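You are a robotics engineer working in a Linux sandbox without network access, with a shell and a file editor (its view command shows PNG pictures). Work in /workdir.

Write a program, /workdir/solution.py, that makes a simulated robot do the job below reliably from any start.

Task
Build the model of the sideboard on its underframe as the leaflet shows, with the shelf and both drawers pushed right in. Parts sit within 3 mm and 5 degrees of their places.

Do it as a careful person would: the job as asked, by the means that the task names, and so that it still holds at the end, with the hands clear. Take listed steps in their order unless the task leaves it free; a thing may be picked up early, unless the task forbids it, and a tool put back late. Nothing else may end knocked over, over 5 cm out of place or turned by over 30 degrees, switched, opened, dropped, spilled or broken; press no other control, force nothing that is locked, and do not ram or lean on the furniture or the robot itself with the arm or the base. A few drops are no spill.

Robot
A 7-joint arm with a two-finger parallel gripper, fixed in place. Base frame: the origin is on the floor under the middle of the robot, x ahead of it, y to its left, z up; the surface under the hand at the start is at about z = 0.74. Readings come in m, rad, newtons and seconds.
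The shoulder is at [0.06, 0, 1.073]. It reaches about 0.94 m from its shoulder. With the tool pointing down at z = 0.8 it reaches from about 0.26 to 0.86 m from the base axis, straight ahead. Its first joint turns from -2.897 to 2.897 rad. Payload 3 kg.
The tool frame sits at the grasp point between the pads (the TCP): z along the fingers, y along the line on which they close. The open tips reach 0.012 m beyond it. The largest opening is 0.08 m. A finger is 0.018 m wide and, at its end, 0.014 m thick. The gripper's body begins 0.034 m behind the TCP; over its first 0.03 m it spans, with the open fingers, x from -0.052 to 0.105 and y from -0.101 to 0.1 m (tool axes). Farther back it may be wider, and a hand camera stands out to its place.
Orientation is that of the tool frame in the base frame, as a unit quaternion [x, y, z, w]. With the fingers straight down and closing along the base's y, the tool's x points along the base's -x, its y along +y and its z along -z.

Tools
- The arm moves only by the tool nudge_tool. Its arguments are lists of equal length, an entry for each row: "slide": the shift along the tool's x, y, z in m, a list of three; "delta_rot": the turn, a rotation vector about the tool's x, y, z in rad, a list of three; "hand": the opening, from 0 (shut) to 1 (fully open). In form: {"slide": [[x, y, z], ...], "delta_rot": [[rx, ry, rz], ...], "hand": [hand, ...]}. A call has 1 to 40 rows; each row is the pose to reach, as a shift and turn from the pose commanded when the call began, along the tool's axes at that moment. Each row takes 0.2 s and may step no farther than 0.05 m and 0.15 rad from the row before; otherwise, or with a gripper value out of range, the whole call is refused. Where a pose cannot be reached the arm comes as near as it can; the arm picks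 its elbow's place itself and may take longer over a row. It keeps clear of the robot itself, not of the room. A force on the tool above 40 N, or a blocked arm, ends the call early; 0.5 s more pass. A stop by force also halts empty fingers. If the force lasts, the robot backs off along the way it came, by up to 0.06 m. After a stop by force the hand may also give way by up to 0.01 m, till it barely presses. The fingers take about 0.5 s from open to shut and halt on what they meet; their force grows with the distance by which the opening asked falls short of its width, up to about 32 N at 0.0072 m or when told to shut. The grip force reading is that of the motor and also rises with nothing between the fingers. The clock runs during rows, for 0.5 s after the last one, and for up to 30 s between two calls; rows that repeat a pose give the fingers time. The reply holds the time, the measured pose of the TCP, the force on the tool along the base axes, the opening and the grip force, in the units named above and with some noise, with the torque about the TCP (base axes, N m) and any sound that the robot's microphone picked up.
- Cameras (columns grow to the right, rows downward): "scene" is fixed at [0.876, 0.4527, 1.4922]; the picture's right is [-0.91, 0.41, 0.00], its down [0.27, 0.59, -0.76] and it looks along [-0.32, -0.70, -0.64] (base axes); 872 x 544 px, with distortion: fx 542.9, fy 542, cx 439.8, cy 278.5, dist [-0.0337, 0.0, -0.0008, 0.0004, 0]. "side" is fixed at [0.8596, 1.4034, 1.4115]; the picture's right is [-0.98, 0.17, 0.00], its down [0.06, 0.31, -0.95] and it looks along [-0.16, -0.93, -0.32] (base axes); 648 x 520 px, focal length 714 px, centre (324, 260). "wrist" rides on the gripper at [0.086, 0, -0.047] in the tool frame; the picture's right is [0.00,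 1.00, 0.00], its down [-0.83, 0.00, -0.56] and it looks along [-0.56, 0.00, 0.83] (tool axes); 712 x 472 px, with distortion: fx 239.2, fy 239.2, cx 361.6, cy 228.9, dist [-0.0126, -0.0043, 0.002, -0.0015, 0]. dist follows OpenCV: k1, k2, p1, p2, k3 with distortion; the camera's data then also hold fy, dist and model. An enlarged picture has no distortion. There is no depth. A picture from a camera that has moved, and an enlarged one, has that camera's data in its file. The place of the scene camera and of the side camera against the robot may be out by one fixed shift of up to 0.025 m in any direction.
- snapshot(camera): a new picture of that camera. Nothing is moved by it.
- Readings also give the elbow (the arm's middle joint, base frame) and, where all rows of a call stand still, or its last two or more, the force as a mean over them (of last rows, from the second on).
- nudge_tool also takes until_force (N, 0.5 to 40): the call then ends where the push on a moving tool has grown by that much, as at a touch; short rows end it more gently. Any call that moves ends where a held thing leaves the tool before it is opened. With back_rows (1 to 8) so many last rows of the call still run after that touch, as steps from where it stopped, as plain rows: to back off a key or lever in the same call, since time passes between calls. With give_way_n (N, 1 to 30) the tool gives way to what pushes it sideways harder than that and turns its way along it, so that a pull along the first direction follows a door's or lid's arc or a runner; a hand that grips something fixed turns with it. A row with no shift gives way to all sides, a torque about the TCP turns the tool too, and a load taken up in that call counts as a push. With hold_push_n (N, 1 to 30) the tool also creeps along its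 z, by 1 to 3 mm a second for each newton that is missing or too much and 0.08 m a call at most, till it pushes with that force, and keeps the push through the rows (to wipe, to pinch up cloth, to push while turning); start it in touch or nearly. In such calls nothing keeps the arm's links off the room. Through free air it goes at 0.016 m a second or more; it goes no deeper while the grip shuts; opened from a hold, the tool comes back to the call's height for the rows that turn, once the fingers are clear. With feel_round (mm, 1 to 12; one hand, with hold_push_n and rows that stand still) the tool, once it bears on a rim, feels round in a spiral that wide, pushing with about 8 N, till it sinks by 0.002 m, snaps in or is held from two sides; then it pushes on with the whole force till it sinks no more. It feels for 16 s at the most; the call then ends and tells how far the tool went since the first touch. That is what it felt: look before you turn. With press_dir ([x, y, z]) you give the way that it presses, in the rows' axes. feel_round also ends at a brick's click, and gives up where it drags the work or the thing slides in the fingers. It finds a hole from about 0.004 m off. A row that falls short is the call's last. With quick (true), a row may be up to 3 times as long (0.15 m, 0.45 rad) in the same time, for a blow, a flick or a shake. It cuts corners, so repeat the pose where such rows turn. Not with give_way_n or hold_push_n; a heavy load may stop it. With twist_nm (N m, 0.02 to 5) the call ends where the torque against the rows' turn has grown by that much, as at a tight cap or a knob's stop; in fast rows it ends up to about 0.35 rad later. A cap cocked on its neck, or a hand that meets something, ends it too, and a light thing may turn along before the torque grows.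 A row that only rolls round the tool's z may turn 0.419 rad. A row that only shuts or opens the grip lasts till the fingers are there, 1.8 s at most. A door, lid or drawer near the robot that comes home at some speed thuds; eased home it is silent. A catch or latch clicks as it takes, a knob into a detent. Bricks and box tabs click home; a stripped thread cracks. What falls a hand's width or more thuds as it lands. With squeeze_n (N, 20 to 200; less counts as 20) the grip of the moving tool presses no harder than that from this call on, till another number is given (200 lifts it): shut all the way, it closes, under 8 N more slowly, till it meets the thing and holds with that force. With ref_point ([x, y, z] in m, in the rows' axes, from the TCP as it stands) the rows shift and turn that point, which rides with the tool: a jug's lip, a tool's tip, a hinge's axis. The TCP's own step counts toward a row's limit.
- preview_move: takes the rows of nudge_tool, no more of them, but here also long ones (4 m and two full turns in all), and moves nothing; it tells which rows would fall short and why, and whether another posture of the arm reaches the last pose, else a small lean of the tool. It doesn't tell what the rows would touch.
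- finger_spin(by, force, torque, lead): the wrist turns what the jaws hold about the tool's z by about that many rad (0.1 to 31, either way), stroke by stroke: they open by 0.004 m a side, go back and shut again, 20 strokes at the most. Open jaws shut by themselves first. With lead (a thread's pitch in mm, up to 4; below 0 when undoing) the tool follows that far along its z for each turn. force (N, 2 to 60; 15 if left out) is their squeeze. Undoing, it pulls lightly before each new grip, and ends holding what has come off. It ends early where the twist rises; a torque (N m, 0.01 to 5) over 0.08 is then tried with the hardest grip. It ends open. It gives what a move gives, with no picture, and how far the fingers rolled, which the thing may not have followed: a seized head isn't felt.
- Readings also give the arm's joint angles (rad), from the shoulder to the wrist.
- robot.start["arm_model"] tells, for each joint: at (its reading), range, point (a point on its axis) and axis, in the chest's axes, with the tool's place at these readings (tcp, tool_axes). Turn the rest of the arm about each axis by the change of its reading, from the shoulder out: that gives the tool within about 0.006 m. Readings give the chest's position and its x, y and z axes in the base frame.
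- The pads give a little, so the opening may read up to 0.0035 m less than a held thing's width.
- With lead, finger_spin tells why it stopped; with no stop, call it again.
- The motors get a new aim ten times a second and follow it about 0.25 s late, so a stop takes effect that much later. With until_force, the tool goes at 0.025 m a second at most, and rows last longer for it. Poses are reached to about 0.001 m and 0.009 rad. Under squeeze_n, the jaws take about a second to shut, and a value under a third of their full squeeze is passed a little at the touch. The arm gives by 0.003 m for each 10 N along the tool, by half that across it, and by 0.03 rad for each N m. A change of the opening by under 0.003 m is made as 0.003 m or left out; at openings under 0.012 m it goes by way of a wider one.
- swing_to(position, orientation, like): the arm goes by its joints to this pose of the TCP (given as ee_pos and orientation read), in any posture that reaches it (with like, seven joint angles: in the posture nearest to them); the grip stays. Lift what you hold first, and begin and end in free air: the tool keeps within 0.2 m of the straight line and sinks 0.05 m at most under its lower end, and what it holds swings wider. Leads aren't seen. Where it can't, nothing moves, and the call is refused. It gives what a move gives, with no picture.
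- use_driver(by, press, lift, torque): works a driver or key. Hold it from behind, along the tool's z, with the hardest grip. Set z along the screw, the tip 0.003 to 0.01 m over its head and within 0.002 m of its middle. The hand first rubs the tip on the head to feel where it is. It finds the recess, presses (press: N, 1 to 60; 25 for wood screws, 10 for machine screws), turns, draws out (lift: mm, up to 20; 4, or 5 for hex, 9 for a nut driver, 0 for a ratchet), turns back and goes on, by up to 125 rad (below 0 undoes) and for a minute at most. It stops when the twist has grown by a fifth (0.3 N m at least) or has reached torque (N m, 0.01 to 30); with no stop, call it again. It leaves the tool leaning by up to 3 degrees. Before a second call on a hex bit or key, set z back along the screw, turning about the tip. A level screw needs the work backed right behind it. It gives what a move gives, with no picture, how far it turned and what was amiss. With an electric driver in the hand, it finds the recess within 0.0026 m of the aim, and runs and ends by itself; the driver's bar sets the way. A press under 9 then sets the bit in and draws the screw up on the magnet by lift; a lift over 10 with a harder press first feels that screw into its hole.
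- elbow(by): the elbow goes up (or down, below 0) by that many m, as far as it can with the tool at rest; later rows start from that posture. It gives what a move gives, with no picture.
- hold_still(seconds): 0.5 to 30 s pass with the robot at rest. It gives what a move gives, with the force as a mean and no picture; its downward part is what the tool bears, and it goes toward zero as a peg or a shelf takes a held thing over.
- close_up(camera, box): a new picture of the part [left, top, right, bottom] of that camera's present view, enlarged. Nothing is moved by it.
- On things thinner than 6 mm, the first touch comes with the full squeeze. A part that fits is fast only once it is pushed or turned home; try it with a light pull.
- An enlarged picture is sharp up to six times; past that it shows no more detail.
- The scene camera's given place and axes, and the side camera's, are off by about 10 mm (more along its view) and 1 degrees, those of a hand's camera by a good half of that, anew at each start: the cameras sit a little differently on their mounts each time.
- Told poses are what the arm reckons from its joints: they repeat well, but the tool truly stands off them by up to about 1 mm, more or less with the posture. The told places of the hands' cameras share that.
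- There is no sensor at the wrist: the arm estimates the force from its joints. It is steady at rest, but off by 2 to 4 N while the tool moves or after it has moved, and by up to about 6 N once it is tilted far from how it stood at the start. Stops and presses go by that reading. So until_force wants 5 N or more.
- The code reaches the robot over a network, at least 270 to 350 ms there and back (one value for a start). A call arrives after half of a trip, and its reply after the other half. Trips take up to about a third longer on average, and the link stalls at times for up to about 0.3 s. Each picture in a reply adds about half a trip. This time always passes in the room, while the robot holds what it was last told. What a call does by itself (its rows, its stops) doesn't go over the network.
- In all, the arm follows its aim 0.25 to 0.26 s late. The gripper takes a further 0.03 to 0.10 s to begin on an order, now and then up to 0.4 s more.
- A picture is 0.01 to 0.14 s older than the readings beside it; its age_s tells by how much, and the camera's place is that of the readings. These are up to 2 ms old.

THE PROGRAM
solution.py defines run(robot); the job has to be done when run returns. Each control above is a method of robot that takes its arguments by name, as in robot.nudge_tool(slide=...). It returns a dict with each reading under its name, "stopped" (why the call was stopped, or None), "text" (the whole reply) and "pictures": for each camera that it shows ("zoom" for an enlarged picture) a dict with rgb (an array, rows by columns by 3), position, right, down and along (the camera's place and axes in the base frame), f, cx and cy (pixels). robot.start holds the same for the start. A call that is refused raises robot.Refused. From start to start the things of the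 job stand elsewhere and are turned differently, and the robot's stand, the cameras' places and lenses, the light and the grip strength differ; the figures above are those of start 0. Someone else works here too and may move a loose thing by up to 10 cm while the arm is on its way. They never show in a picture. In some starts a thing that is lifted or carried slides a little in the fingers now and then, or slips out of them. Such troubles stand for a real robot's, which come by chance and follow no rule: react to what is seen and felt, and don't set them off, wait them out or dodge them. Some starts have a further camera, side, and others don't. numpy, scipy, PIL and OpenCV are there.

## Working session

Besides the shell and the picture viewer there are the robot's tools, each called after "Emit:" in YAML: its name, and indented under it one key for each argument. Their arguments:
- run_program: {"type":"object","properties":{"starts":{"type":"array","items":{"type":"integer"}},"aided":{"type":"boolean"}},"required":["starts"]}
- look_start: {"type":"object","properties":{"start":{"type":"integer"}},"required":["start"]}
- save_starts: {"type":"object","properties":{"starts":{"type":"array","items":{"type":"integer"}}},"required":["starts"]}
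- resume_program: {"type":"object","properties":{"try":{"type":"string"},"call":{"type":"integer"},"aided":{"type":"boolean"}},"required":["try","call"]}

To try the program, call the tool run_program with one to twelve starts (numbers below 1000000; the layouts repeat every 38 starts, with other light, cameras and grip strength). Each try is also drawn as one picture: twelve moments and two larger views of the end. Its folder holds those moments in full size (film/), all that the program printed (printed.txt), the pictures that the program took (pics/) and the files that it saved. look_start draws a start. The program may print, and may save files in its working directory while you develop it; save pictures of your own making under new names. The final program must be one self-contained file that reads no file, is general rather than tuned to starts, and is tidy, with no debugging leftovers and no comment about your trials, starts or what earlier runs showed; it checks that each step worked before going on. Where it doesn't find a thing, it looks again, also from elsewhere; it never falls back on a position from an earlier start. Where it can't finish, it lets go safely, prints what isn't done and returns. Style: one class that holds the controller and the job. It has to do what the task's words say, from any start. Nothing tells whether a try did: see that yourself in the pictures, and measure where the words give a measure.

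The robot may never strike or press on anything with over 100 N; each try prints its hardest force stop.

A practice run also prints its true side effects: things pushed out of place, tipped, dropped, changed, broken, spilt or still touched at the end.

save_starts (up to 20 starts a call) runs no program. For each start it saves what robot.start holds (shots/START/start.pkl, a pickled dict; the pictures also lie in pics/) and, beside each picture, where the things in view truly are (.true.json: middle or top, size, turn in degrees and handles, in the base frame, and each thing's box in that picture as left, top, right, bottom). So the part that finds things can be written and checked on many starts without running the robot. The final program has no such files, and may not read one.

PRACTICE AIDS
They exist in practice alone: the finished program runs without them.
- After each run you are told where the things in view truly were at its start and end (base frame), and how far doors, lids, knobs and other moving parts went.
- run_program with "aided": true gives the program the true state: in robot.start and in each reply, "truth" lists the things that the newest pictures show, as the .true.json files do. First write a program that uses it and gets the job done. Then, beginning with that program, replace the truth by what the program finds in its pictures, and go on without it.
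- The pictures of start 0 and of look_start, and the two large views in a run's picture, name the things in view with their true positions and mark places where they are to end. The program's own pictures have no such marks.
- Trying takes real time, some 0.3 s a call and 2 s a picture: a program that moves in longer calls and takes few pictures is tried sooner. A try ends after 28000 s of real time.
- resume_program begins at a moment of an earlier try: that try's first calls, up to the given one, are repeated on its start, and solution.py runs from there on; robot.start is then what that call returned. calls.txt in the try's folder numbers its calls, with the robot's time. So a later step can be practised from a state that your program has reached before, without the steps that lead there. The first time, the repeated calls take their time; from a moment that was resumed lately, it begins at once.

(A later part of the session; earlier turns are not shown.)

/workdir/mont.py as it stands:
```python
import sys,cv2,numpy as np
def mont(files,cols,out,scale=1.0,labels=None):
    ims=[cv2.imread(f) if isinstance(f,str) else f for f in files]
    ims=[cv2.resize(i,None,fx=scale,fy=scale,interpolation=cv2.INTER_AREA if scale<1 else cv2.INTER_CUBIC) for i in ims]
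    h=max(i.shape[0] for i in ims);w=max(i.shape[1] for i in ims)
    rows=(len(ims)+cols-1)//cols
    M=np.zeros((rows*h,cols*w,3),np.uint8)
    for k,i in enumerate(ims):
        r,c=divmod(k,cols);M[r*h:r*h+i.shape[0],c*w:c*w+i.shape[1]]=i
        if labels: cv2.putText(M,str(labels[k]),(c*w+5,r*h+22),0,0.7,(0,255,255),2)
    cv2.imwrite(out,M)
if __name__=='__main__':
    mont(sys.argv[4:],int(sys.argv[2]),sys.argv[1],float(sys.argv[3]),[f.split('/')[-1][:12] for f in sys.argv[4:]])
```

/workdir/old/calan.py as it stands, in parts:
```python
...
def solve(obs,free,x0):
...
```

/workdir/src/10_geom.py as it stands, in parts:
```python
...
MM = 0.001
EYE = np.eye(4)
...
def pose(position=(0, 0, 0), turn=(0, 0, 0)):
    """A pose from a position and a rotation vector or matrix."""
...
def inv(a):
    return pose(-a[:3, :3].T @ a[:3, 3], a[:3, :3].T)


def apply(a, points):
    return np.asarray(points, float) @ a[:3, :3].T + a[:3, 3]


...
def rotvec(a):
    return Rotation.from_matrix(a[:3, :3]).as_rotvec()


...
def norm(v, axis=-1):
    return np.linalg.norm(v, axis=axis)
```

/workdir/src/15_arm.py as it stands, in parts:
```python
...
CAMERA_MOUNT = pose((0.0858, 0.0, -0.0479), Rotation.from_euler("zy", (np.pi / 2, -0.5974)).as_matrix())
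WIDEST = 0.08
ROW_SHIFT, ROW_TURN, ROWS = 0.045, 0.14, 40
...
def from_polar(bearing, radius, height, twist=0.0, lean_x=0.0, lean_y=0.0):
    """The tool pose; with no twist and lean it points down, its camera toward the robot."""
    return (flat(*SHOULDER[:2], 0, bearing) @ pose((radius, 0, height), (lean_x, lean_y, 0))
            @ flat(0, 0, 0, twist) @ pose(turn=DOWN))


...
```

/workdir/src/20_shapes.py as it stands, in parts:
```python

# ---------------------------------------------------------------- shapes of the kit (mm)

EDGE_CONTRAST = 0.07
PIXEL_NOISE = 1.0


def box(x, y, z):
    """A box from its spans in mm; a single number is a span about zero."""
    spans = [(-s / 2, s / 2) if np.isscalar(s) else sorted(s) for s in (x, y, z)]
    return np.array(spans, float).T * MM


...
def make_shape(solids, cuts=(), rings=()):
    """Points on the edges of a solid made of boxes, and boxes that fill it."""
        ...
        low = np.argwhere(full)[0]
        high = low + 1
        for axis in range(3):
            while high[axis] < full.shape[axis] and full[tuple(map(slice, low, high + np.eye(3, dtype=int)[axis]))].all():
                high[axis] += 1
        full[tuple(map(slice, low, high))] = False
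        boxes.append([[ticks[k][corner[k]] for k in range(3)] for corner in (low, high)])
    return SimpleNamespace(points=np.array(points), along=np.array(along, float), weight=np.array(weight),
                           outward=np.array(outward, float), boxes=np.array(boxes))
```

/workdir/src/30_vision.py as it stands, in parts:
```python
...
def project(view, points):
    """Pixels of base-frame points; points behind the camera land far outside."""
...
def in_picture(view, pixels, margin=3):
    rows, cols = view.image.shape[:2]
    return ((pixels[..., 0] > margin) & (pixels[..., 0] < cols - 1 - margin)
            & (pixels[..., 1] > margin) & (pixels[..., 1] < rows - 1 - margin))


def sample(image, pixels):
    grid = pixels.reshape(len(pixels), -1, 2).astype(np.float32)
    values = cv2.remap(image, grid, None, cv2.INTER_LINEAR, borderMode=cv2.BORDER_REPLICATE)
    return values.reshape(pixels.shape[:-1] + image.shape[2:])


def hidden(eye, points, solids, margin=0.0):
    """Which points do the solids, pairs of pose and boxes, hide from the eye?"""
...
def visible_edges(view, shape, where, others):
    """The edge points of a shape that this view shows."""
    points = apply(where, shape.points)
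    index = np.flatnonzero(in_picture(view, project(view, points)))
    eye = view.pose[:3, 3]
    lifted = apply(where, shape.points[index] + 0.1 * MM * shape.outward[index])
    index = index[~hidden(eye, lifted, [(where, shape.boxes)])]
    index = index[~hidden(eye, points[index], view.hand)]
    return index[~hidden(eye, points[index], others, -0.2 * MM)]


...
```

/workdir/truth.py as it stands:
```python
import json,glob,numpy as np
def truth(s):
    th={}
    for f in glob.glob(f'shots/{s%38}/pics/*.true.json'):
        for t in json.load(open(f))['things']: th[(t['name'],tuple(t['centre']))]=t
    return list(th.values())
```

Emit:
run_program:
  starts: [1,6,9,15,19,21,24,29,31,35]

```text
start 1: the program ran to its end; ended at 28 s after 19 calls; force stops 0; side effects: none; picture: runs/009_start1/film.png
truly, at the start (base frame, m): model underframe middle [0.552, -0.007, 0.762], turned -87.0 degrees; bottom board middle [0.41, 0.226, 0.746], turned -92.0 degrees; top board middle [0.34, 0.195, 0.746], turned -90.0 degrees; bottom board middle [0.42, -0.233, 0.746], turned 86.0 degrees; top board middle [0.315, -0.184, 0.745], turned 83.0 degrees; upright middle [0.555, 0.395, 0.801], turned 174.0 degrees; upright middle [0.59, 0.391, 0.801], turned 174.0 degrees; grooved upright middle [0.485, 0.402, 0.801], turned 174.0 degrees; grooved upright middle [0.52, 0.398, 0.801], turned 174.0 degrees; upright middle [0.625, 0.388, 0.801], turned 174.0 degrees; wide back panel middle [0.603, -0.383, 0.795], turned -101.0 degrees; narrow back panel middle [0.637, -0.389, 0.795], turned -101.0 degrees; narrow back panel middle [0.672, -0.396, 0.795], turned -101.0 degrees; wide back panel middle [0.706, -0.403, 0.795], turned -101.0 degrees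; striped model door middle [0.534, -0.37, 0.795], turned -101.0 degrees; striped model door middle [0.568, -0.376, 0.795], turned -101.0 degrees
truly, at the end (base frame, m): model underframe middle [0.552, -0.007, 0.762], turned -87.0 degrees; bottom board middle [0.41, 0.226, 0.746], turned -92.0 degrees; top board middle [0.34, 0.195, 0.746], turned -90.0 degrees; bottom board middle [0.42, -0.233, 0.746], turned 86.0 degrees; top board middle [0.315, -0.184, 0.745], turned 83.0 degrees; upright middle [0.555, 0.395, 0.801], turned 174.0 degrees; upright middle [0.59, 0.391, 0.801], turned 174.0 degrees; grooved upright middle [0.485, 0.402, 0.801], turned 174.0 degrees; grooved upright middle [0.52, 0.398, 0.801], turned 174.0 degrees; upright middle [0.625, 0.388, 0.801], turned 174.0 degrees; wide back panel middle [0.603, -0.383, 0.795], turned -101.0 degrees; narrow back panel middle [0.637, -0.389, 0.795], turned -101.0 degrees; narrow back panel middle [0.672, -0.396, 0.795], turned -101.0 degrees; wide back panel middle [0.706, -0.403, 0.795], turned -101.0 degrees; striped model door middle [0.534, -0.37, 0.795], turned -101.0 degrees; striped model door middle [0.568, -0.376, 0.795], turned -101.0 degrees
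time 27.2 49.71672058105469 123.84785985946655
{'stopped': None, 'text': 'every row is in reach', 'every row is in reach': '', 'pictures': {}}

start 6: the program ran to its end; ended at 36 s after 20 calls; force stops 0; side effects: none; picture: runs/009_start6/film.png
truly, at the start (base frame, m): model underframe middle [0.435, -0.483, 0.762], turned 66.0 degrees; bottom board middle [0.456, -0.206, 0.746], turned -140.0 degrees; top board middle [0.368, -0.159, 0.746], turned -138.0 degrees; bottom board middle [0.144, -0.518, 0.746], turned 45.0 degrees; top board middle [0.108, -0.44, 0.746], turned -129.0 degrees; upright middle [0.733, -0.238, 0.801], turned 122.0 degrees; upright middle [0.751, -0.268, 0.801], turned 122.0 degrees; grooved upright middle [0.696, -0.179, 0.801], turned 122.0 degrees; grooved upright middle [0.714, -0.208, 0.801], turned 122.0 degrees; upright middle [0.77, -0.298, 0.801], turned 122.0 degrees; wide back panel middle [0.129, -0.77, 0.795], turned -151.0 degrees; narrow back panel middle [0.146, -0.801, 0.795], turned -151.0 degrees; narrow back panel middle [0.163, -0.832, 0.795], turned -151.0 degrees; wide back panel middle [0.18, -0.862, 0.795], turned -151.0 degrees; striped model door middle [0.096, -0.709, 0.795], turned -151.0 degrees; striped model door middle [0.112, -0.74, 0.795], turned -151.0 degrees
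truly, at the end (base frame, m): model underframe middle [0.435, -0.483, 0.762], turned 66.0 degrees; bottom board middle [0.456, -0.206, 0.746], turned -140.0 degrees; top board middle [0.368, -0.159, 0.746], turned -138.0 degrees; bottom board middle [0.144, -0.518, 0.746], turned 45.0 degrees; top board middle [0.108, -0.44, 0.746], turned -129.0 degrees; upright middle [0.733, -0.238, 0.801], turned 122.0 degrees; upright middle [0.751, -0.268, 0.801], turned 122.0 degrees; grooved upright middle [0.696, -0.179, 0.801], turned 122.0 degrees; grooved upright middle [0.714, -0.208, 0.801], turned 122.0 degrees; upright middle [0.77, -0.298, 0.801], turned 122.0 degrees; wide back panel middle [0.129, -0.77, 0.795], turned -151.0 degrees; narrow back panel middle [0.146, -0.801, 0.795], turned -151.0 degrees; narrow back panel middle [0.163, -0.832, 0.795], turned -151.0 degrees; wide back panel middle [0.18, -0.862, 0.795], turned -151.0 degrees; striped model door middle [0.096, -0.709, 0.795], turned -151.0 degrees; striped model door middle [0.112, -0.74, 0.795], turned -151.0 degrees
time 34.8 60.239251136779785 50.98612380027771
{'stopped': None, 'text': 'every row is in reach', 'every row is in reach': '', 'pictures': {}}

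start 9: the program ran to its end; ended at 28 s after 19 calls; force stops 0; side effects: none; picture: runs/009_start9/film.png
truly, at the start (base frame, m): model underframe middle [0.485, -0.313, 0.762], turned -115.0 degrees; bottom board middle [0.506, -0.088, 0.746], turned -135.0 degrees; top board middle [0.46, -0.037, 0.745], turned 42.0 degrees; bottom board middle [0.23, -0.364, 0.746], turned 45.0 degrees; top board middle [0.137, -0.355, 0.746], turned -133.0 degrees; upright middle [0.802, -0.135, 0.801], turned 162.0 degrees; upright middle [0.835, -0.146, 0.801], turned 162.0 degrees; grooved upright middle [0.735, -0.114, 0.801], turned 162.0 degrees; grooved upright middle [0.768, -0.125, 0.801], turned 162.0 degrees; upright middle [0.868, -0.157, 0.801], turned 162.0 degrees; wide back panel middle [0.204, -0.62, 0.795], turned -162.0 degrees; narrow back panel middle [0.215, -0.654, 0.795], turned -162.0 degrees; narrow back panel middle [0.226, -0.687, 0.795], turned -162.0 degrees; wide back panel middle [0.236, -0.72, 0.795], turned -162.0 degrees; striped model door middle [0.182, -0.554, 0.795], turned -162.0 degrees; striped model door middle [0.193, -0.587, 0.795], turned -162.0 degrees
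truly, at the end (base frame, m): model underframe middle [0.485, -0.313, 0.762], turned -115.0 degrees; bottom board middle [0.506, -0.088, 0.746], turned -135.0 degrees; top board middle [0.46, -0.037, 0.745], turned 42.0 degrees; bottom board middle [0.23, -0.364, 0.746], turned 45.0 degrees; top board middle [0.137, -0.355, 0.746], turned -133.0 degrees; upright middle [0.802, -0.135, 0.801], turned 162.0 degrees; upright middle [0.835, -0.146, 0.801], turned 162.0 degrees; grooved upright middle [0.735, -0.114, 0.801], turned 162.0 degrees; grooved upright middle [0.768, -0.125, 0.801], turned 162.0 degrees; upright middle [0.868, -0.157, 0.801], turned 162.0 degrees; wide back panel middle [0.204, -0.62, 0.795], turned -162.0 degrees; narrow back panel middle [0.215, -0.654, 0.795], turned -162.0 degrees; narrow back panel middle [0.226, -0.687, 0.795], turned -162.0 degrees; wide back panel middle [0.236, -0.72, 0.795], turned -162.0 degrees; striped model door middle [0.182, -0.554, 0.795], turned -162.0 degrees; striped model door middle [0.193, -0.587, 0.795], turned -162.0 degrees
time 27.2 53.521323442459106 51.96839618682861
{'stopped': None, 'text': 'every row is in reach', 'every row is in reach': '', 'pictures': {}}

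start 15: the program ran to its end; ended at 32 s after 19 calls; force stops 0; side effects: none; picture: runs/009_start15/film.png
truly, at the start (base frame, m): model underframe middle [0.481, 0.448, 0.762], turned -22.0 degrees; bottom board middle [0.195, 0.463, 0.746], turned -54.0 degrees; top board middle [0.123, 0.378, 0.745], turned -48.0 degrees; bottom board middle [0.479, 0.226, 0.746], turned 140.0 degrees; top board middle [0.465, 0.072, 0.745], turned 133.0 degrees; upright middle [0.216, 0.727, 0.801], turned -127.0 degrees; upright middle [0.237, 0.755, 0.801], turned -127.0 degrees; grooved upright middle [0.175, 0.671, 0.801], turned -127.0 degrees; grooved upright middle [0.195, 0.699, 0.801], turned -127.0 degrees; upright middle [0.258, 0.783, 0.801], turned -127.0 degrees; wide back panel middle [0.748, 0.121, 0.795], turned -59.0 degrees; narrow back panel middle [0.778, 0.139, 0.795], turned -59.0 degrees; narrow back panel middle [0.807, 0.157, 0.795], turned -59.0 degrees; wide back panel middle [0.837, 0.175, 0.795], turned -59.0 degrees; striped model door middle [0.688, 0.084, 0.795], turned -59.0 degrees; striped model door middle [0.718, 0.103, 0.795], turned -59.0 degrees
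truly, at the end (base frame, m): model underframe middle [0.481, 0.448, 0.762], turned -22.0 degrees; bottom board middle [0.195, 0.463, 0.746], turned -54.0 degrees; top board middle [0.123, 0.378, 0.745], turned -48.0 degrees; bottom board middle [0.479, 0.226, 0.746], turned 140.0 degrees; top board middle [0.465, 0.072, 0.745], turned 133.0 degrees; upright middle [0.216, 0.727, 0.801], turned -127.0 degrees; upright middle [0.237, 0.755, 0.801], turned -127.0 degrees; grooved upright middle [0.175, 0.671, 0.801], turned -127.0 degrees; grooved upright middle [0.195, 0.699, 0.801], turned -127.0 degrees; upright middle [0.258, 0.783, 0.801], turned -127.0 degrees; wide back panel middle [0.748, 0.121, 0.795], turned -59.0 degrees; narrow back panel middle [0.778, 0.139, 0.795], turned -59.0 degrees; narrow back panel middle [0.807, 0.157, 0.795], turned -59.0 degrees; wide back panel middle [0.837, 0.175, 0.795], turned -59.0 degrees; striped model door middle [0.688, 0.084, 0.795], turned -59.0 degrees; striped model door middle [0.718, 0.103, 0.795], turned -59.0 degrees
time 30.5 60.12730407714844 970.4500873088837
{'stopped': None, 'text': 'every row is in reach', 'every row is in reach': '', 'pictures': {}}

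start 19: the program ran to its end; ended at 34 s after 20 calls; force stops 0; side effects: none; picture: runs/009_start19/film.png
truly, at the start (base frame, m): model underframe middle [0.492, 0.319, 0.762], turned -39.0 degrees; bottom board middle [0.283, 0.39, 0.746], turned -46.0 degrees; top board middle [0.239, 0.321, 0.746], turned -46.0 degrees; bottom board middle [0.564, 0.096, 0.746], turned 137.0 degrees; top board middle [0.486, 0.04, 0.746], turned -47.0 degrees; upright middle [0.261, 0.609, 0.801], turned -124.0 degrees; upright middle [0.281, 0.638, 0.801], turned -124.0 degrees; grooved upright middle [0.222, 0.551, 0.801], turned -124.0 degrees; grooved upright middle [0.242, 0.58, 0.801], turned -124.0 degrees; upright middle [0.3, 0.667, 0.801], turned -124.0 degrees; wide back panel middle [0.838, 0.1, 0.795], turned -45.0 degrees; narrow back panel middle [0.863, 0.125, 0.795], turned -45.0 degrees; narrow back panel middle [0.887, 0.15, 0.795], turned -45.0 degrees; wide back panel middle [0.912, 0.175, 0.795], turned -45.0 degrees; striped model door middle [0.789, 0.05, 0.795], turned -45.0 degrees; striped model door middle [0.813, 0.075, 0.795], turned -45.0 degrees
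truly, at the end (base frame, m): model underframe middle [0.492, 0.319, 0.762], turned -39.0 degrees; bottom board middle [0.283, 0.39, 0.746], turned -46.0 degrees; top board middle [0.239, 0.321, 0.746], turned -46.0 degrees; bottom board middle [0.564, 0.096, 0.746], turned 137.0 degrees; top board middle [0.486, 0.04, 0.746], turned -47.0 degrees; upright middle [0.261, 0.609, 0.801], turned -124.0 degrees; upright middle [0.281, 0.638, 0.801], turned -124.0 degrees; grooved upright middle [0.222, 0.551, 0.801], turned -124.0 degrees; grooved upright middle [0.242, 0.58, 0.801], turned -124.0 degrees; upright middle [0.3, 0.667, 0.801], turned -124.0 degrees; wide back panel middle [0.838, 0.1, 0.795], turned -45.0 degrees; narrow back panel middle [0.863, 0.125, 0.795], turned -45.0 degrees; narrow back panel middle [0.887, 0.15, 0.795], turned -45.0 degrees; wide back panel middle [0.912, 0.175, 0.795], turned -45.0 degrees; striped model door middle [0.789, 0.05, 0.795], turned -45.0 degrees; striped model door middle [0.813, 0.075, 0.795], turned -45.0 degrees
time 32.7 60.313963413238525 46.95719861984253
{'stopped': None, 'text': 'every row is in reach', 'every row is in reach': '', 'pictures': {}}

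start 21: the program ran to its end; ended at 35 s after 20 calls; force stops 0; side effects: none; picture: runs/009_start21/film.png
truly, at the start (base frame, m): model underframe middle [0.358, 0.48, 0.762], turned -29.0 degrees; bottom board middle [0.135, 0.511, 0.746], turned -43.0 degrees; top board middle [0.087, 0.451, 0.746], turned -46.0 degrees; bottom board middle [0.443, 0.212, 0.746], turned 133.0 degrees; top board middle [0.36, 0.156, 0.746], turned -45.0 degrees; upright middle [0.209, 0.781, 0.801], turned -137.0 degrees; upright middle [0.235, 0.805, 0.801], turned -137.0 degrees; grooved upright middle [0.158, 0.734, 0.801], turned -137.0 degrees; grooved upright middle [0.183, 0.758, 0.801], turned -137.0 degrees; upright middle [0.261, 0.829, 0.801], turned -137.0 degrees; wide back panel middle [0.684, 0.174, 0.795], turned -22.0 degrees; narrow back panel middle [0.698, 0.206, 0.795], turned -22.0 degrees; narrow back panel middle [0.711, 0.239, 0.795], turned -22.0 degrees; wide back panel middle [0.725, 0.271, 0.795], turned -22.0 degrees; striped model door middle [0.658, 0.109, 0.795], turned -22.0 degrees; striped model door middle [0.671, 0.142, 0.795], turned -22.0 degrees
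truly, at the end (base frame, m): model underframe middle [0.358, 0.48, 0.762], turned -29.0 degrees; bottom board middle [0.135, 0.511, 0.746], turned -43.0 degrees; top board middle [0.087, 0.451, 0.746], turned -46.0 degrees; bottom board middle [0.443, 0.212, 0.746], turned 133.0 degrees; top board middle [0.36, 0.156, 0.746], turned -45.0 degrees; upright middle [0.209, 0.781, 0.801], turned -137.0 degrees; upright middle [0.235, 0.805, 0.801], turned -137.0 degrees; grooved upright middle [0.158, 0.734, 0.801], turned -137.0 degrees; grooved upright middle [0.183, 0.758, 0.801], turned -137.0 degrees; upright middle [0.261, 0.829, 0.801], turned -137.0 degrees; wide back panel middle [0.684, 0.174, 0.795], turned -22.0 degrees; narrow back panel middle [0.698, 0.206, 0.795], turned -22.0 degrees; narrow back panel middle [0.711, 0.239, 0.795], turned -22.0 degrees; wide back panel middle [0.725, 0.271, 0.795], turned -22.0 degrees; striped model door middle [0.658, 0.109, 0.795], turned -22.0 degrees; striped model door middle [0.671, 0.142, 0.795], turned -22.0 degrees
time 34.1 52.805139780044556 123.9182198047638
{'stopped': None, 'text': 'every row is in reach', 'every row is in reach': '', 'pictures': {}}

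start 24: the program ran to its end; ended at 28 s after 19 calls; force stops 0; side effects: none; picture: runs/009_start24/film.png
truly, at the start (base frame, m): model underframe middle [0.661, 0.1, 0.762], turned -90.0 degrees; bottom board middle [0.551, 0.286, 0.746], turned -89.0 degrees; top board middle [0.438, 0.349, 0.746], turned -84.0 degrees; bottom board middle [0.544, -0.1, 0.746], turned 87.0 degrees; top board middle [0.445, -0.105, 0.746], turned -83.0 degrees; upright middle [0.704, 0.463, 0.801], turned -172.0 degrees; upright middle [0.738, 0.468, 0.801], turned -172.0 degrees; grooved upright middle [0.634, 0.454, 0.801], turned -172.0 degrees; grooved upright middle [0.669, 0.458, 0.801], turned -172.0 degrees; upright middle [0.773, 0.473, 0.801], turned -172.0 degrees; wide back panel middle [0.724, -0.283, 0.795], turned -83.0 degrees; narrow back panel middle [0.759, -0.279, 0.795], turned -83.0 degrees; narrow back panel middle [0.794, -0.275, 0.795], turned -83.0 degrees; wide back panel middle [0.829, -0.271, 0.795], turned -83.0 degrees; striped model door middle [0.655, -0.291, 0.795], turned -83.0 degrees; striped model door middle [0.689, -0.287, 0.795], turned -83.0 degrees
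truly, at the end (base frame, m): model underframe middle [0.661, 0.1, 0.762], turned -90.0 degrees; bottom board middle [0.551, 0.286, 0.746], turned -89.0 degrees; top board middle [0.438, 0.349, 0.746], turned -84.0 degrees; bottom board middle [0.544, -0.1, 0.746], turned 87.0 degrees; top board middle [0.445, -0.105, 0.746], turned -83.0 degrees; upright middle [0.704, 0.463, 0.801], turned -172.0 degrees; upright middle [0.738, 0.468, 0.801], turned -172.0 degrees; grooved upright middle [0.634, 0.454, 0.801], turned -172.0 degrees; grooved upright middle [0.669, 0.458, 0.801], turned -172.0 degrees; upright middle [0.773, 0.473, 0.801], turned -172.0 degrees; wide back panel middle [0.724, -0.283, 0.795], turned -83.0 degrees; narrow back panel middle [0.759, -0.279, 0.795], turned -83.0 degrees; narrow back panel middle [0.794, -0.275, 0.795], turned -83.0 degrees; wide back panel middle [0.829, -0.271, 0.795], turned -83.0 degrees; striped model door middle [0.655, -0.291, 0.795], turned -83.0 degrees; striped model door middle [0.689, -0.287, 0.795], turned -83.0 degrees
time 27.4 52.71702766418457 48.14893627166748
{'stopped': None, 'text': 'every row is in reach', 'every row is in reach': '', 'pictures': {}}

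start 29: the program ran to its end; ended at 35 s after 20 calls; force stops 0; side effects: none; picture: runs/009_start29/film.png
truly, at the start (base frame, m): model underframe middle [0.517, 0.092, 0.762], turned -91.0 degrees; bottom board middle [0.413, 0.306, 0.746], turned -90.0 degrees; top board middle [0.322, 0.27, 0.746], turned -87.0 degrees; bottom board middle [0.424, -0.085, 0.746], turned 88.0 degrees; top board middle [0.341, -0.148, 0.746], turned -94.0 degrees; upright middle [0.592, 0.493, 0.801], turned 176.0 degrees; upright middle [0.627, 0.491, 0.801], turned 176.0 degrees; grooved upright middle [0.523, 0.499, 0.801], turned 176.0 degrees; grooved upright middle [0.557, 0.496, 0.801], turned 176.0 degrees; upright middle [0.662, 0.488, 0.801], turned 176.0 degrees; wide back panel middle [0.629, -0.291, 0.795], turned -105.0 degrees; narrow back panel middle [0.663, -0.299, 0.795], turned -105.0 degrees; narrow back panel middle [0.697, -0.308, 0.795], turned -105.0 degrees; wide back panel middle [0.731, -0.317, 0.795], turned -105.0 degrees; striped model door middle [0.561, -0.273, 0.795], turned -105.0 degrees; striped model door middle [0.595, -0.282, 0.795], turned -105.0 degrees
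truly, at the end (base frame, m): model underframe middle [0.517, 0.092, 0.762], turned -91.0 degrees; bottom board middle [0.413, 0.306, 0.746], turned -90.0 degrees; top board middle [0.322, 0.27, 0.746], turned -87.0 degrees; bottom board middle [0.424, -0.085, 0.746], turned 88.0 degrees; top board middle [0.341, -0.148, 0.746], turned -94.0 degrees; upright middle [0.592, 0.493, 0.801], turned 176.0 degrees; upright middle [0.627, 0.491, 0.801], turned 176.0 degrees; grooved upright middle [0.523, 0.499, 0.801], turned 176.0 degrees; grooved upright middle [0.557, 0.496, 0.801], turned 176.0 degrees; upright middle [0.662, 0.488, 0.801], turned 176.0 degrees; wide back panel middle [0.629, -0.291, 0.795], turned -105.0 degrees; narrow back panel middle [0.663, -0.299, 0.795], turned -105.0 degrees; narrow back panel middle [0.697, -0.308, 0.795], turned -105.0 degrees; wide back panel middle [0.731, -0.317, 0.795], turned -105.0 degrees; striped model door middle [0.561, -0.273, 0.795], turned -105.0 degrees; striped model door middle [0.595, -0.282, 0.795], turned -105.0 degrees
time 34.2 67.40094828605652 968.49347615242
{'stopped': None, 'text': 'every row is in reach', 'every row is in reach': '', 'pictures': {}}

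start 31: the program ran to its end; ended at 28 s after 19 calls; force stops 0; side effects: none; picture: runs/009_start31/film.png
truly, at the start (base frame, m): model underframe middle [0.501, 0.483, 0.762], turned -24.0 degrees; bottom board middle [0.187, 0.534, 0.746], turned -43.0 degrees; top board middle [0.177, 0.447, 0.746], turned -45.0 degrees; bottom board middle [0.498, 0.224, 0.746], turned 133.0 degrees; top board middle [0.474, 0.129, 0.746], turned -49.0 degrees; upright middle [0.174, 0.764, 0.801], turned -139.0 degrees; upright middle [0.201, 0.788, 0.801], turned -139.0 degrees; grooved upright middle [0.122, 0.718, 0.801], turned -139.0 degrees; grooved upright middle [0.148, 0.741, 0.801], turned -139.0 degrees; upright middle [0.227, 0.811, 0.801], turned -139.0 degrees; wide back panel middle [0.752, 0.194, 0.795], turned -64.0 degrees; narrow back panel middle [0.783, 0.21, 0.795], turned -64.0 degrees; narrow back panel middle [0.814, 0.225, 0.795], turned -64.0 degrees; wide back panel middle [0.846, 0.241, 0.795], turned -64.0 degrees; striped model door middle [0.689, 0.163, 0.795], turned -64.0 degrees; striped model door middle [0.72, 0.179, 0.795], turned -64.0 degrees
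truly, at the end (base frame, m): model underframe middle [0.501, 0.483, 0.762], turned -24.0 degrees; bottom board middle [0.187, 0.534, 0.746], turned -43.0 degrees; top board middle [0.177, 0.447, 0.746], turned -45.0 degrees; bottom board middle [0.498, 0.224, 0.746], turned 133.0 degrees; top board middle [0.474, 0.129, 0.746], turned -49.0 degrees; upright middle [0.174, 0.764, 0.801], turned -139.0 degrees; upright middle [0.201, 0.788, 0.801], turned -139.0 degrees; grooved upright middle [0.122, 0.718, 0.801], turned -139.0 degrees; grooved upright middle [0.148, 0.741, 0.801], turned -139.0 degrees; upright middle [0.227, 0.811, 0.801], turned -139.0 degrees; wide back panel middle [0.752, 0.194, 0.795], turned -64.0 degrees; narrow back panel middle [0.783, 0.21, 0.795], turned -64.0 degrees; narrow back panel middle [0.814, 0.225, 0.795], turned -64.0 degrees; wide back panel middle [0.846, 0.241, 0.795], turned -64.0 degrees; striped model door middle [0.689, 0.163, 0.795], turned -64.0 degrees; striped model door middle [0.72, 0.179, 0.795], turned -64.0 degrees
time 27.4 56.47488307952881 968.1680145263672
{'stopped': None, 'text': 'every row is in reach', 'every row is in reach': '', 'pictures': {}}

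start 35: the program ran to its end; ended at 37 s after 20 calls; force stops 0; side effects: none; picture: runs/009_start35/film.png
truly, at the start (base frame, m): model underframe middle [0.539, -0.365, 0.762], turned -139.0 degrees; bottom board middle [0.58, -0.133, 0.746], turned -136.0 degrees; top board middle [0.537, -0.072, 0.746], turned -132.0 degrees; bottom board middle [0.328, -0.417, 0.746], turned 45.0 degrees; top board middle [0.217, -0.383, 0.746], turned -131.0 degrees; upright middle [0.849, -0.176, 0.801], turned 131.0 degrees; upright middle [0.872, -0.203, 0.801], turned 131.0 degrees; grooved upright middle [0.803, -0.124, 0.801], turned 131.0 degrees; grooved upright middle [0.826, -0.15, 0.801], turned 131.0 degrees; upright middle [0.895, -0.229, 0.801], turned 131.0 degrees; wide back panel middle [0.267, -0.687, 0.795], turned -124.0 degrees; narrow back panel middle [0.296, -0.707, 0.795], turned -124.0 degrees; narrow back panel middle [0.325, -0.726, 0.795], turned -124.0 degrees; wide back panel middle [0.354, -0.746, 0.795], turned -124.0 degrees; striped model door middle [0.209, -0.648, 0.795], turned -124.0 degrees; striped model door middle [0.238, -0.668, 0.795], turned -124.0 degrees
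truly, at the end (base frame, m): model underframe middle [0.539, -0.365, 0.762], turned -139.0 degrees; bottom board middle [0.58, -0.133, 0.746], turned -136.0 degrees; top board middle [0.537, -0.072, 0.746], turned -132.0 degrees; bottom board middle [0.328, -0.417, 0.746], turned 45.0 degrees; top board middle [0.217, -0.383, 0.746], turned -131.0 degrees; upright middle [0.849, -0.176, 0.801], turned 131.0 degrees; upright middle [0.872, -0.203, 0.801], turned 131.0 degrees; grooved upright middle [0.803, -0.124, 0.801], turned 131.0 degrees; grooved upright middle [0.826, -0.15, 0.801], turned 131.0 degrees; upright middle [0.895, -0.229, 0.801], turned 131.0 degrees; wide back panel middle [0.267, -0.687, 0.795], turned -124.0 degrees; narrow back panel middle [0.296, -0.707, 0.795], turned -124.0 degrees; narrow back panel middle [0.325, -0.726, 0.795], turned -124.0 degrees; wide back panel middle [0.354, -0.746, 0.795], turned -124.0 degrees; striped model door middle [0.209, -0.648, 0.795], turned -124.0 degrees; striped model door middle [0.238, -0.668, 0.795], turned -124.0 degrees
time 35.8 68.2036030292511 967.6967241764069
{'stopped': None, 'text': 'every row is in reach', 'every row is in reach': '', 'pictures': {}}
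```

```bash
cd /workdir; tail -qn2 runs/009*/printed.txt | grep time; python3 mont.py v/a.png 4 0.6 runs/008_start2/pics/0*[1-9]_wrist.png runs/008_start2/pics/0[1-9]0_wrist.png runs/008_start33/pics/0*_wrist.png
```

```text
time 27.2 49.71672058105469 123.84785985946655
time 30.5 60.12730407714844 970.4500873088837
time 32.7 60.313963413238525 46.95719861984253
time 34.1 52.805139780044556 123.9182198047638
time 27.4 52.71702766418457 48.14893627166748
time 34.2 67.40094828605652 968.49347615242
time 27.4 56.47488307952881 968.1680145263672
time 35.8 68.2036030292511 967.6967241764069
time 34.8 60.239251136779785 50.98612380027771
time 27.2 53.521323442459106 51.96839618682861
```

View /workdir/v/a.png

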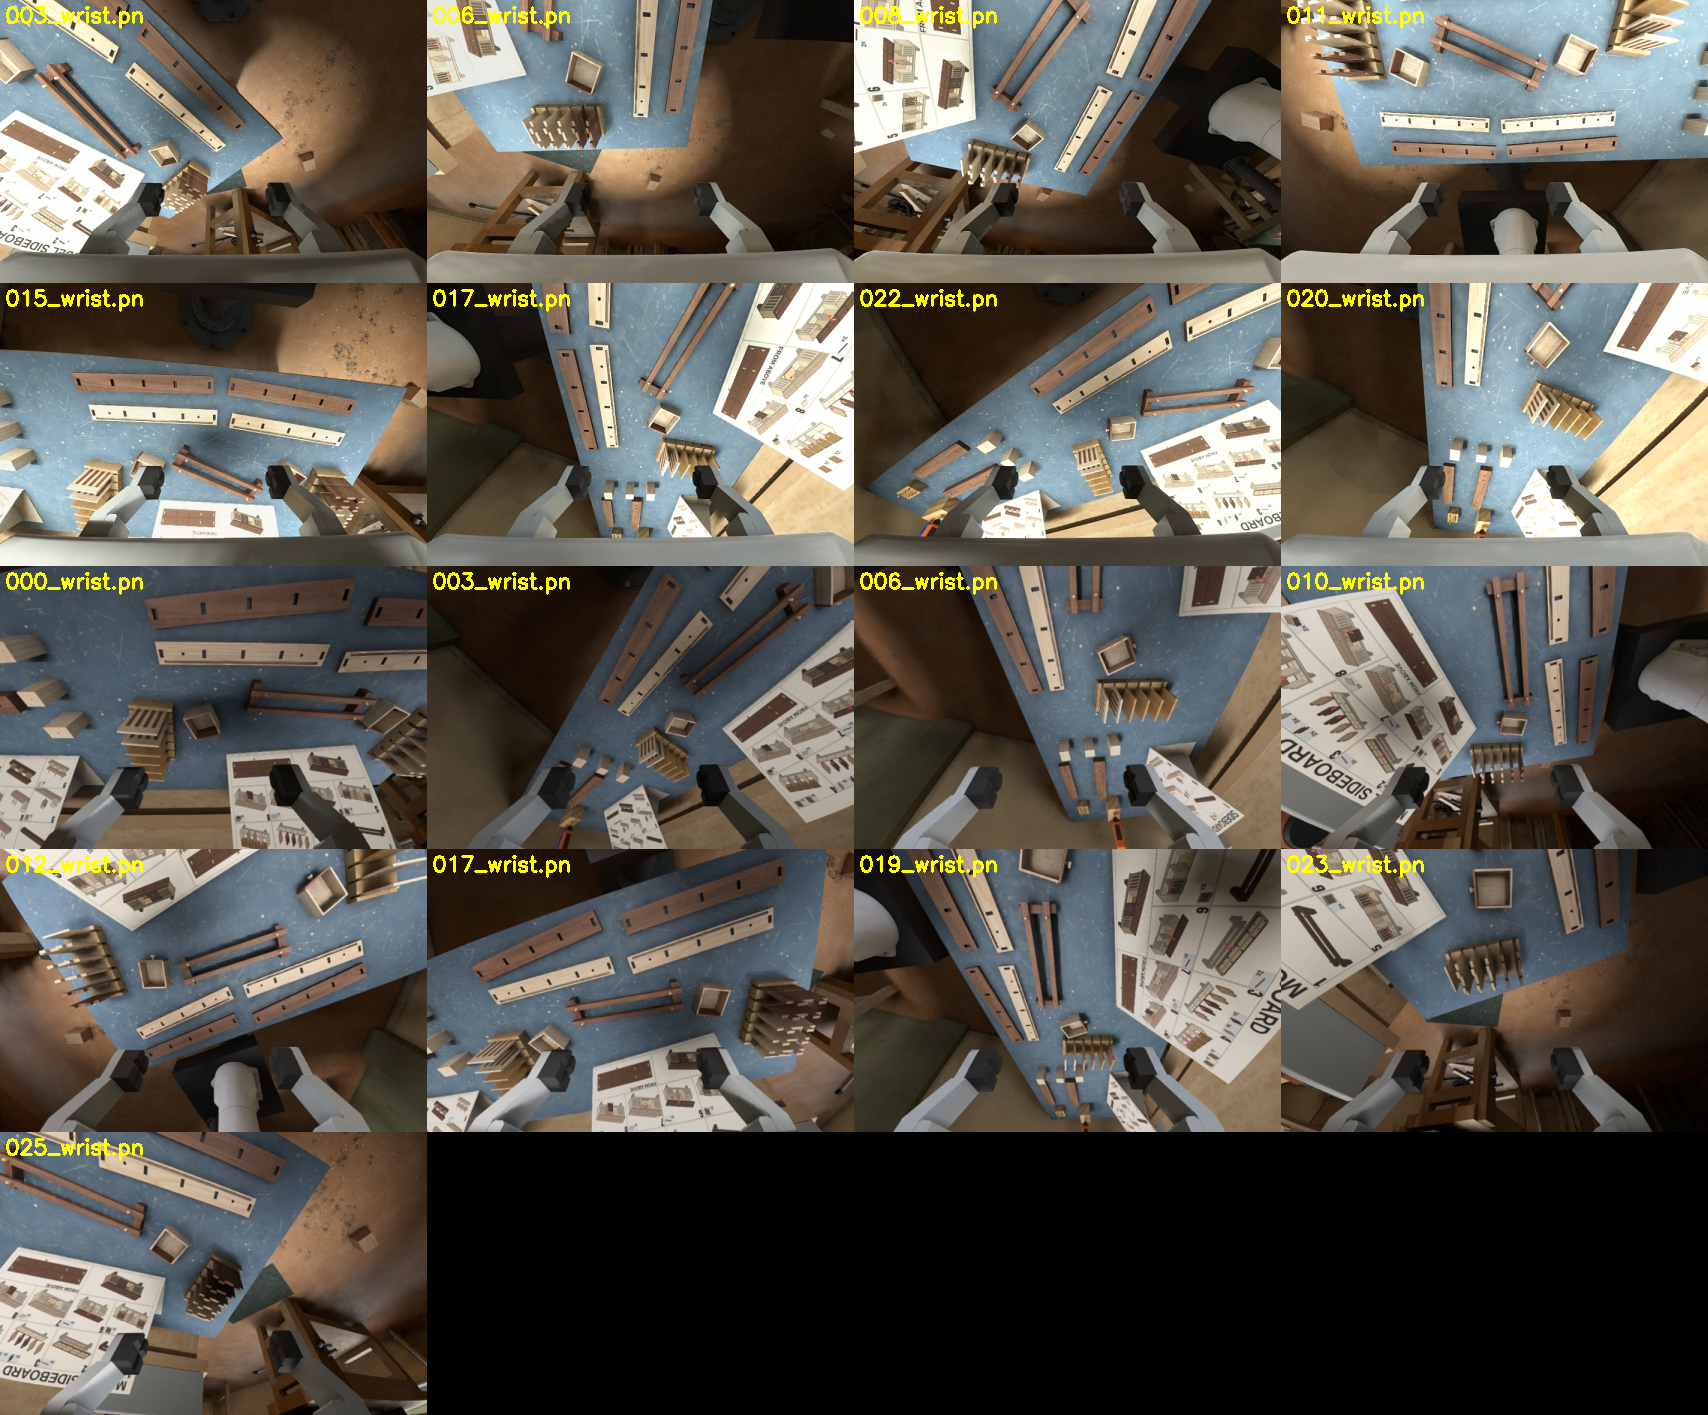

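```bash
cd /workdir; python3 - <<'E'
import re
s=open('src/20_shapes.py').read()
s=s.replace('''EDGE_CONTRAST = 0.07
PIXEL_NOISE = 1.0


''','')
s=s.replace("# ---------------------------------------------------------------- shapes of the kit (mm)\n\n","# ---------------------------------------------------------------- shapes\n\n")
s=s.replace('''outward=np.array(outward, float), boxes=np.array(boxes))
''','''outward=np.array(outward, float), solids=[(EYE, np.array(boxes))],
                           hull=np.array([[t[0] for t in ticks], [t[-1] for t in ticks]]))


def placed(shape, where):
    """The solids of a shape at a pose."""
    return [(where @ at, boxes) for at, boxes in shape.solids]


def join(members):
    """One shape from pairs of shape and pose."""
    def turned(name):
        return np.vstack([getattr(shape, name) @ at[:3, :3].T for shape, at in members])
    return SimpleNamespace(points=np.vstack([apply(at, shape.points) for shape, at in members]),
                           along=turned("along"), outward=turned("outward"),
                           weight=np.concatenate([shape.weight for shape, _ in members]),
                           solids=[solid for shape, at in members for solid in placed(shape, at)])
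''')
open('src/20_shapes.py','w').write(s)
s=open('src/30_vision.py').read()
s=s.replace("pictures\n\ndef project","pictures\n\nEDGE_CONTRAST = 0.07\nPIXEL_NOISE = 1.0\n\n\ndef project")
s=s.replace("[(where, shape.boxes)]","placed(shape, where)")
open('src/30_vision.py','w').write(s)
E
cat >> src/15_arm.py <<'E'
def hand_boxes(opening):
    """Boxes round the fingers, the body, the camera and the wrist, in the tool frame."""
    half = opening / MM / 2
    fingers = [box(width, (side * half, side * (half + thickness)), span) for side in (-1, 1)
               for width, thickness, span in ((18, 14, (-8, 12)), (21, 20, (-20, -8)), (21, 27, (-34, -20)))]
    return np.array(fingers + [box(63, 202, (-100, -34)), box((-52, -30), 60, (-105, -55)),
                               box((30, 105), 30, (-85, -34)), box(96, 96, (-260, -100))])


E
cat > src/35_find.py <<'E'
def make_view(picture, opening, correction):
    """A picture of the wrist camera, with the tool's pose and what the hand hides."""
    axes = np.stack([picture["right"], picture["down"], picture["along"]], 1)
    told = pose(picture["position"], Rotation.from_matrix(axes).as_matrix())
    tool = told @ inv(CAMERA_MOUNT)
    return SimpleNamespace(image=cv2.GaussianBlur(picture["rgb"].astype(np.float32), (0, 0), 0.6),
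                           told=told, pose=told @ correction, tool=tool, hand=[(tool, hand_boxes(opening)[:7])],
                           fx=picture["f"], fy=picture.get("fy", picture["f"]), cx=picture["cx"], cy=picture["cy"],
                           dist=np.array(picture.get("dist", np.zeros(5)), float))


def rays_of(view, pixels):
    """Directions in the camera's frame, one unit deep, of these pixels."""
    matrix = np.array([[view.fx, 0, view.cx], [0, view.fy, view.cy], [0, 0, 1]])
    plane = cv2.undistortPointsIter(np.asarray(pixels, float).reshape(-1, 1, 2), matrix, view.dist, None, None, (3, 30, 1e-9))
    return np.c_[plane[:, 0], np.ones(len(plane))]


def level_grid(middle, reach, cell, height):
    """A square of points at one height; the first index runs along x, the second along y."""
    ticks = np.arange(-reach, reach, cell)
    return np.stack(np.meshgrid(middle[0] + ticks, middle[1] + ticks, [height], indexing="ij"), -1)[:, :, 0].astype(np.float32)


def top_view(view, grid):
    """The picture as if all that it shows lay on the grid, and where that is in sight."""
    rows, cols = view.image.shape[:2]
    coarse = np.stack(np.meshgrid(np.arange(4, cols, 8), np.arange(4, rows, 8)), -1)
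    covered = hidden(view.pose[:3, 3], apply(view.pose, 0.2 * rays_of(view, coarse)), view.hand, 2 * MM)
    covered = cv2.resize(covered.reshape(coarse.shape[:2]).astype(np.float32), (cols, rows))
    pixels = project(view, grid).astype(np.float32)
    return sample(view.image, pixels), in_picture(view, pixels) & (sample(covered, pixels) < 0.1)


def blueness(colour):
    return np.log((colour[..., 2] + 12) / (colour[..., 0] + 12))


def match_specks(views, middle, height, search):
    """Marks on the table top that several views show: their number, the view's and the pixel."""
    cell, half = 1.25 * MM, 12
    grid = level_grid(middle, 0.55, cell, height)
    steps = int(search / cell)
    tops = [top_view(view, grid) for view in views]
    table = np.percentile(np.concatenate([blueness(image)[seen][::50] for image, seen in tops]), 85)
    maps = []
    for view, (image, seen) in zip(views, tops):
        bare = (blueness(cv2.blur(image, (5, 5))) > table - 0.3).astype(np.uint8)
        bare = cv2.morphologyEx(bare, cv2.MORPH_CLOSE, np.ones((7, 7)))
        bare &= seen & (norm(grid[..., :2] - view.pose[:2, 3]) < 1.1 * (view.pose[2, 3] - height))
        grey = np.log(image.mean(-1) + 10)
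        maps.append((cv2.GaussianBlur(grey, (0, 0), 1) - cv2.GaussianBlur(grey, (0, 0), 4), cv2.erode(bare, np.ones((2 * half + 3,) * 2))))
    border = half + steps + 1
    unused = np.pad(np.ones(np.array(grid.shape[:2]) - 2 * border, np.uint8), border)
    found, number = [], 0
    for marks, bare in maps:
        corners = cv2.goodFeaturesToTrack(marks, 70, 0.05, 14, mask=bare & unused, blockSize=9)
        for j, i in ([] if corners is None else corners[:, 0].astype(int)):
            unused[i - half:i + half, j - half:j + half] = 0
            patch = marks[i - half:i + half + 1, j - half:j + half + 1]
            sightings = []
            for index, (other, other_bare) in enumerate(maps):
                if other_bare[i, j]:
                    window = other[i - half - steps:i + half + steps + 1, j - half - steps:j + half + steps + 1]
                    peak = best_match(cv2.matchTemplate(window, patch, cv2.TM_CCOEFF_NORMED))
                    if peak is not None:
                        sightings.append((number, index, *project(views[index], grid[i, j] + np.r_[peak - steps, 0] * cell)))
            if len(sightings) > 1:
                found, number = found + sightings, number + 1
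    return np.array(found).reshape(-1, 4)


def best_match(scores):
    """Row and column of a clear, round peak, to a fraction of a cell."""
    _, top, _, (j, i) = cv2.minMaxLoc(scores)
    if top < 0.72 or not (0 < i < len(scores) - 1 and 0 < j < len(scores) - 1):
        return None
    s = scores[i - 1:i + 2, j - 1:j + 2]
    mixed = (s[0, 0] + s[2, 2] - s[0, 2] - s[2, 0]) / 4
    curve = np.array([[s[0, 1] - 2 * top + s[2, 1], mixed], [mixed, s[1, 0] - 2 * top + s[1, 2]]])
    if np.linalg.eigvalsh(curve)[1] > -0.03:
        return None
    return (i, j) - np.linalg.solve(curve, [(s[2, 1] - s[0, 1]) / 2, (s[1, 2] - s[1, 0]) / 2])


def calibrate(views, middle):
    """How the wrist camera sits on its mount, the table's height and the number of marks that agree.

    The answer is the one with which all views put each mark of the table top at the same place.
    """
    values = np.r_[np.zeros(6), TABLE_HEIGHT]
    told = np.array([view.told for view in views])
    agreeing = 0
    for search in (28 * MM, 6 * MM, 3 * MM):
        found = match_specks(views, middle, values[6], search)
        if len(found) < 30:
            break
        mark, index = found[:, :2].T.astype(int)
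        rays = rays_of(views[0], found[:, 2:])

        def misses(trial):
            cameras = (told @ pose(trial[:3], trial[3:6]))[index]
            way = np.einsum("nij,nj->ni", cameras[:, :3, :3], rays)
            above = cameras[:, 2, 3:] - trial[6]
            spots = cameras[:, :2, 3] - way[:, :2] * above / way[:, 2:]
            means = np.stack([np.bincount(mark, column) for column in spots.T], 1) / np.bincount(mark)[:, None]
            return np.r_[((spots - means[mark]) * 0.3 / above).ravel(), 0.5 * (trial[6] - TABLE_HEIGHT)] / MM

        for scale in (search / MM / 6, 0.4):
            values = least_squares(misses, values, loss="cauchy", f_scale=scale, x_scale=MM).x
        agreeing = int((np.abs(misses(values)) < 0.5).sum() // 2)
        for view in views:
            view.pose = view.told @ pose(values[:3], values[3:6])
    return pose(values[:3], values[3:6]), values[6], agreeing


E
sed -i 's/^WIDEST = 0.08/TABLE_HEIGHT = 0.74\nWIDEST = 0.08/' src/15_arm.py
cat > dev.py <<'E'
import pickle,sys,glob,time,json
for f in sorted(glob.glob('/workdir/src/[0-4]*.py')): exec(compile(open(f).read(),f,'exec'))
from mont import mont
from truth import truth
np.set_printoptions(suppress=True,precision=2,linewidth=200)
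def surveys():
    return {int(f.split('start')[1].split('/')[0]):f for f in sorted(glob.glob('runs/00[89]*/survey.pkl'))}
def middle(s):
    sc=pickle.load(open(f'shots/{s%38}/start.pkl','rb'))['pictures']['scene']; q=sc['position']+sc['along']*(0.74-sc['position'][2])/sc['along'][2]
    return from_polar(np.arctan2(q[1],q[0]-.06),0.45,0)[:3,3]
def draw(v,items,scale=1,col=(0,255,0)):
    im=cv2.resize(v.image[...,::-1].clip(0,255).astype(np.uint8),None,fx=scale,fy=scale,interpolation=cv2.INTER_CUBIC)
    for sh,w,oth in items:
        for u in project(v,apply(w,sh.points[visible_edges(v,sh,w,oth)])):
            cv2.circle(im,tuple((((u+0.5)*scale-0.5)*16).astype(int)),12,col,-1,cv2.LINE_AA,4)
    return im
E
cat > t_cal.py <<'E'
from dev import *
C={}
for s,f in surveys().items():
    D=pickle.load(open(f,'rb')); V=[make_view(d['pic'],0.08,EYE) for d in D]; t=time.time()
    c,z,n=calibrate(V,middle(s)); C[s]=(c,z)
    e=np.array([np.r_[v.tool[:3,3]-d['read']['ee_pos'],Rotation.from_matrix(v.tool[:3,:3]@Rotation.from_quat(d['read']['orientation']).as_matrix().T).as_rotvec()] for v,d in zip(V,D)])*1e3
    print(s,c[:3,3]*1e3,rotvec(c)*1e3,'z %.2f'%(z*1e3),n,'%.1fs'%(time.time()-t),'cam-ee',np.median(e,0),e.std(0))
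pickle.dump(C,open('cals.pkl','wb'))
E
python3 t_cal.py
```

```text
0 [-3.35 -0.65  2.63] [-4.66  0.36  2.14] z 740.56 430 3.1s cam-ee [ 0.47  0.73  0.11 -0.31 -1.47  3.2 ] [0.29 0.32 0.29 1.32 1.4  2.84]
13 [-7.33 -0.26 -3.7 ] [-5.38 -1.42 -0.44] z 741.31 555 3.1s cam-ee [ 0.4   0.42 -0.09  0.88  1.14  0.13] [0.23 0.52 0.35 1.55 1.8  1.95]
2 [  0.62  -1.11 -13.56] [-1.34 10.64 -2.39] z 740.24 490 3.0s cam-ee [-0.67  0.3   0.01 -0.06 -0.27 -1.4 ] [0.28 0.22 0.21 1.19 1.08 2.72]
33 [ 5.48 -4.85  5.34] [ 1.23  8.41 10.73] z 740.54 453 3.0s cam-ee [ 0.34 -0.65 -0.08 -0.1  -0.5  -0.01] [0.21 0.24 0.33 0.6  1.53 3.18]
1 [-4.97 -1.89  7.48] [-6.34 -0.96 -2.08] z 739.74 681 2.8s cam-ee [ 0.71  0.07 -0.1   0.87  0.66 -0.94] [0.31 0.31 0.37 1.58 1.47 2.82]
15 [-2.09  1.76 -6.27] [-3.5  -1.88 -6.45] z 739.80 400 2.9s cam-ee [ 0.54  0.39 -0.19  0.13  0.82 -2.02] [0.15 0.15 0.28 1.57 1.11 1.97]
19 [4.25 0.65 3.32] [ 3.07 10.87  6.17] z 741.44 207 2.8s cam-ee [ 0.62  0.7   0.04  0.37 -0.55 -0.35] [0.35 0.13 0.34 2.04 0.88 2.97]
21 [ 1.13 -2.31 -9.  ] [0.89 8.75 1.12] z 739.62 142 2.9s cam-ee [-0.13  0.63 -0.14  0.44 -0.93  0.31] [0.26 0.24 0.2  1.98 0.95 3.38]
24 [ 2.86 -2.01  0.59] [17.07  4.09  4.6 ] z 740.62 244 2.7s cam-ee [-0.66 -0.31 -0.01  0.09  0.95 -3.31] [0.29 0.28 0.26 1.43 1.52 2.57]
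29 [12.34 -1.26  0.38] [ 9.56 -1.15  5.95] z 740.23 453 3.1s cam-ee [ 0.43 -0.46 -0.16 -0.42 -0.48  3.83] [0.33 0.19 0.13 1.08 1.74 3.12]
31 [-3.72 -2.85 -1.9 ] [-13.46  -5.39  -3.02] z 739.94 363 2.9s cam-ee [-0.49  0.95 -0.08  0.7  -0.17 -0.89] [0.21 0.24 0.21 1.89 1.29 2.66]
35 [-1.29  4.43 18.74] [ 6.91  3.55 -5.46] z 740.59 293 3.0s cam-ee [-0.22 -0.98 -0.06 -0.45  1.17 -0.21] [0.28 0.13 0.15 1.25 1.76 2.95]
6 [ 6.73 -0.89  3.53] [-1.36  6.94  3.83] z 739.97 578 3.0s cam-ee [-0.49 -0.55 -0.18  1.18  0.04  1.51] [0.32 0.27 0.18 1.55 1.07 2.99]
9 [ 3.1   0.54 18.38] [-4.43 16.81  5.77] z 740.07 407 2.8s cam-ee [-0.2   0.7  -0.07 -0.9  -0.83 -2.56] [0.34 0.27 0.19 2.04 1.64 2.71]
```

```bash
cd /workdir; cat > q.py <<'E'
from dev import *
C=pickle.load(open('cals.pkl','rb')); S=surveys(); ims=[]
for s,k in ((1,3),(29,2),(35,6),(2,1)):
    d=pickle.load(open(S[s],'rb'))[k]; v=make_view(d['pic'],0.08,C[s][0]); v.hand=[]
    sh=make_shape([box(18,(40,54),(-8,12)),box(18,(-40,-54),(-8,12))])
    v.image=d['pic']['rgb'].astype(np.float32)
    im=draw(v,[(sh,v.tool,[])],4); c=(project(v,apply(v.tool,[[0,.045,0],[0,-.045,0]]))*4).astype(int)
    ims+= [im[y-220:y+220,x-220:x+220] for x,y in c[::-1]]
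mont(ims,4,'v/a.png')
E
python3 q.py
```

```text
(no output)
```

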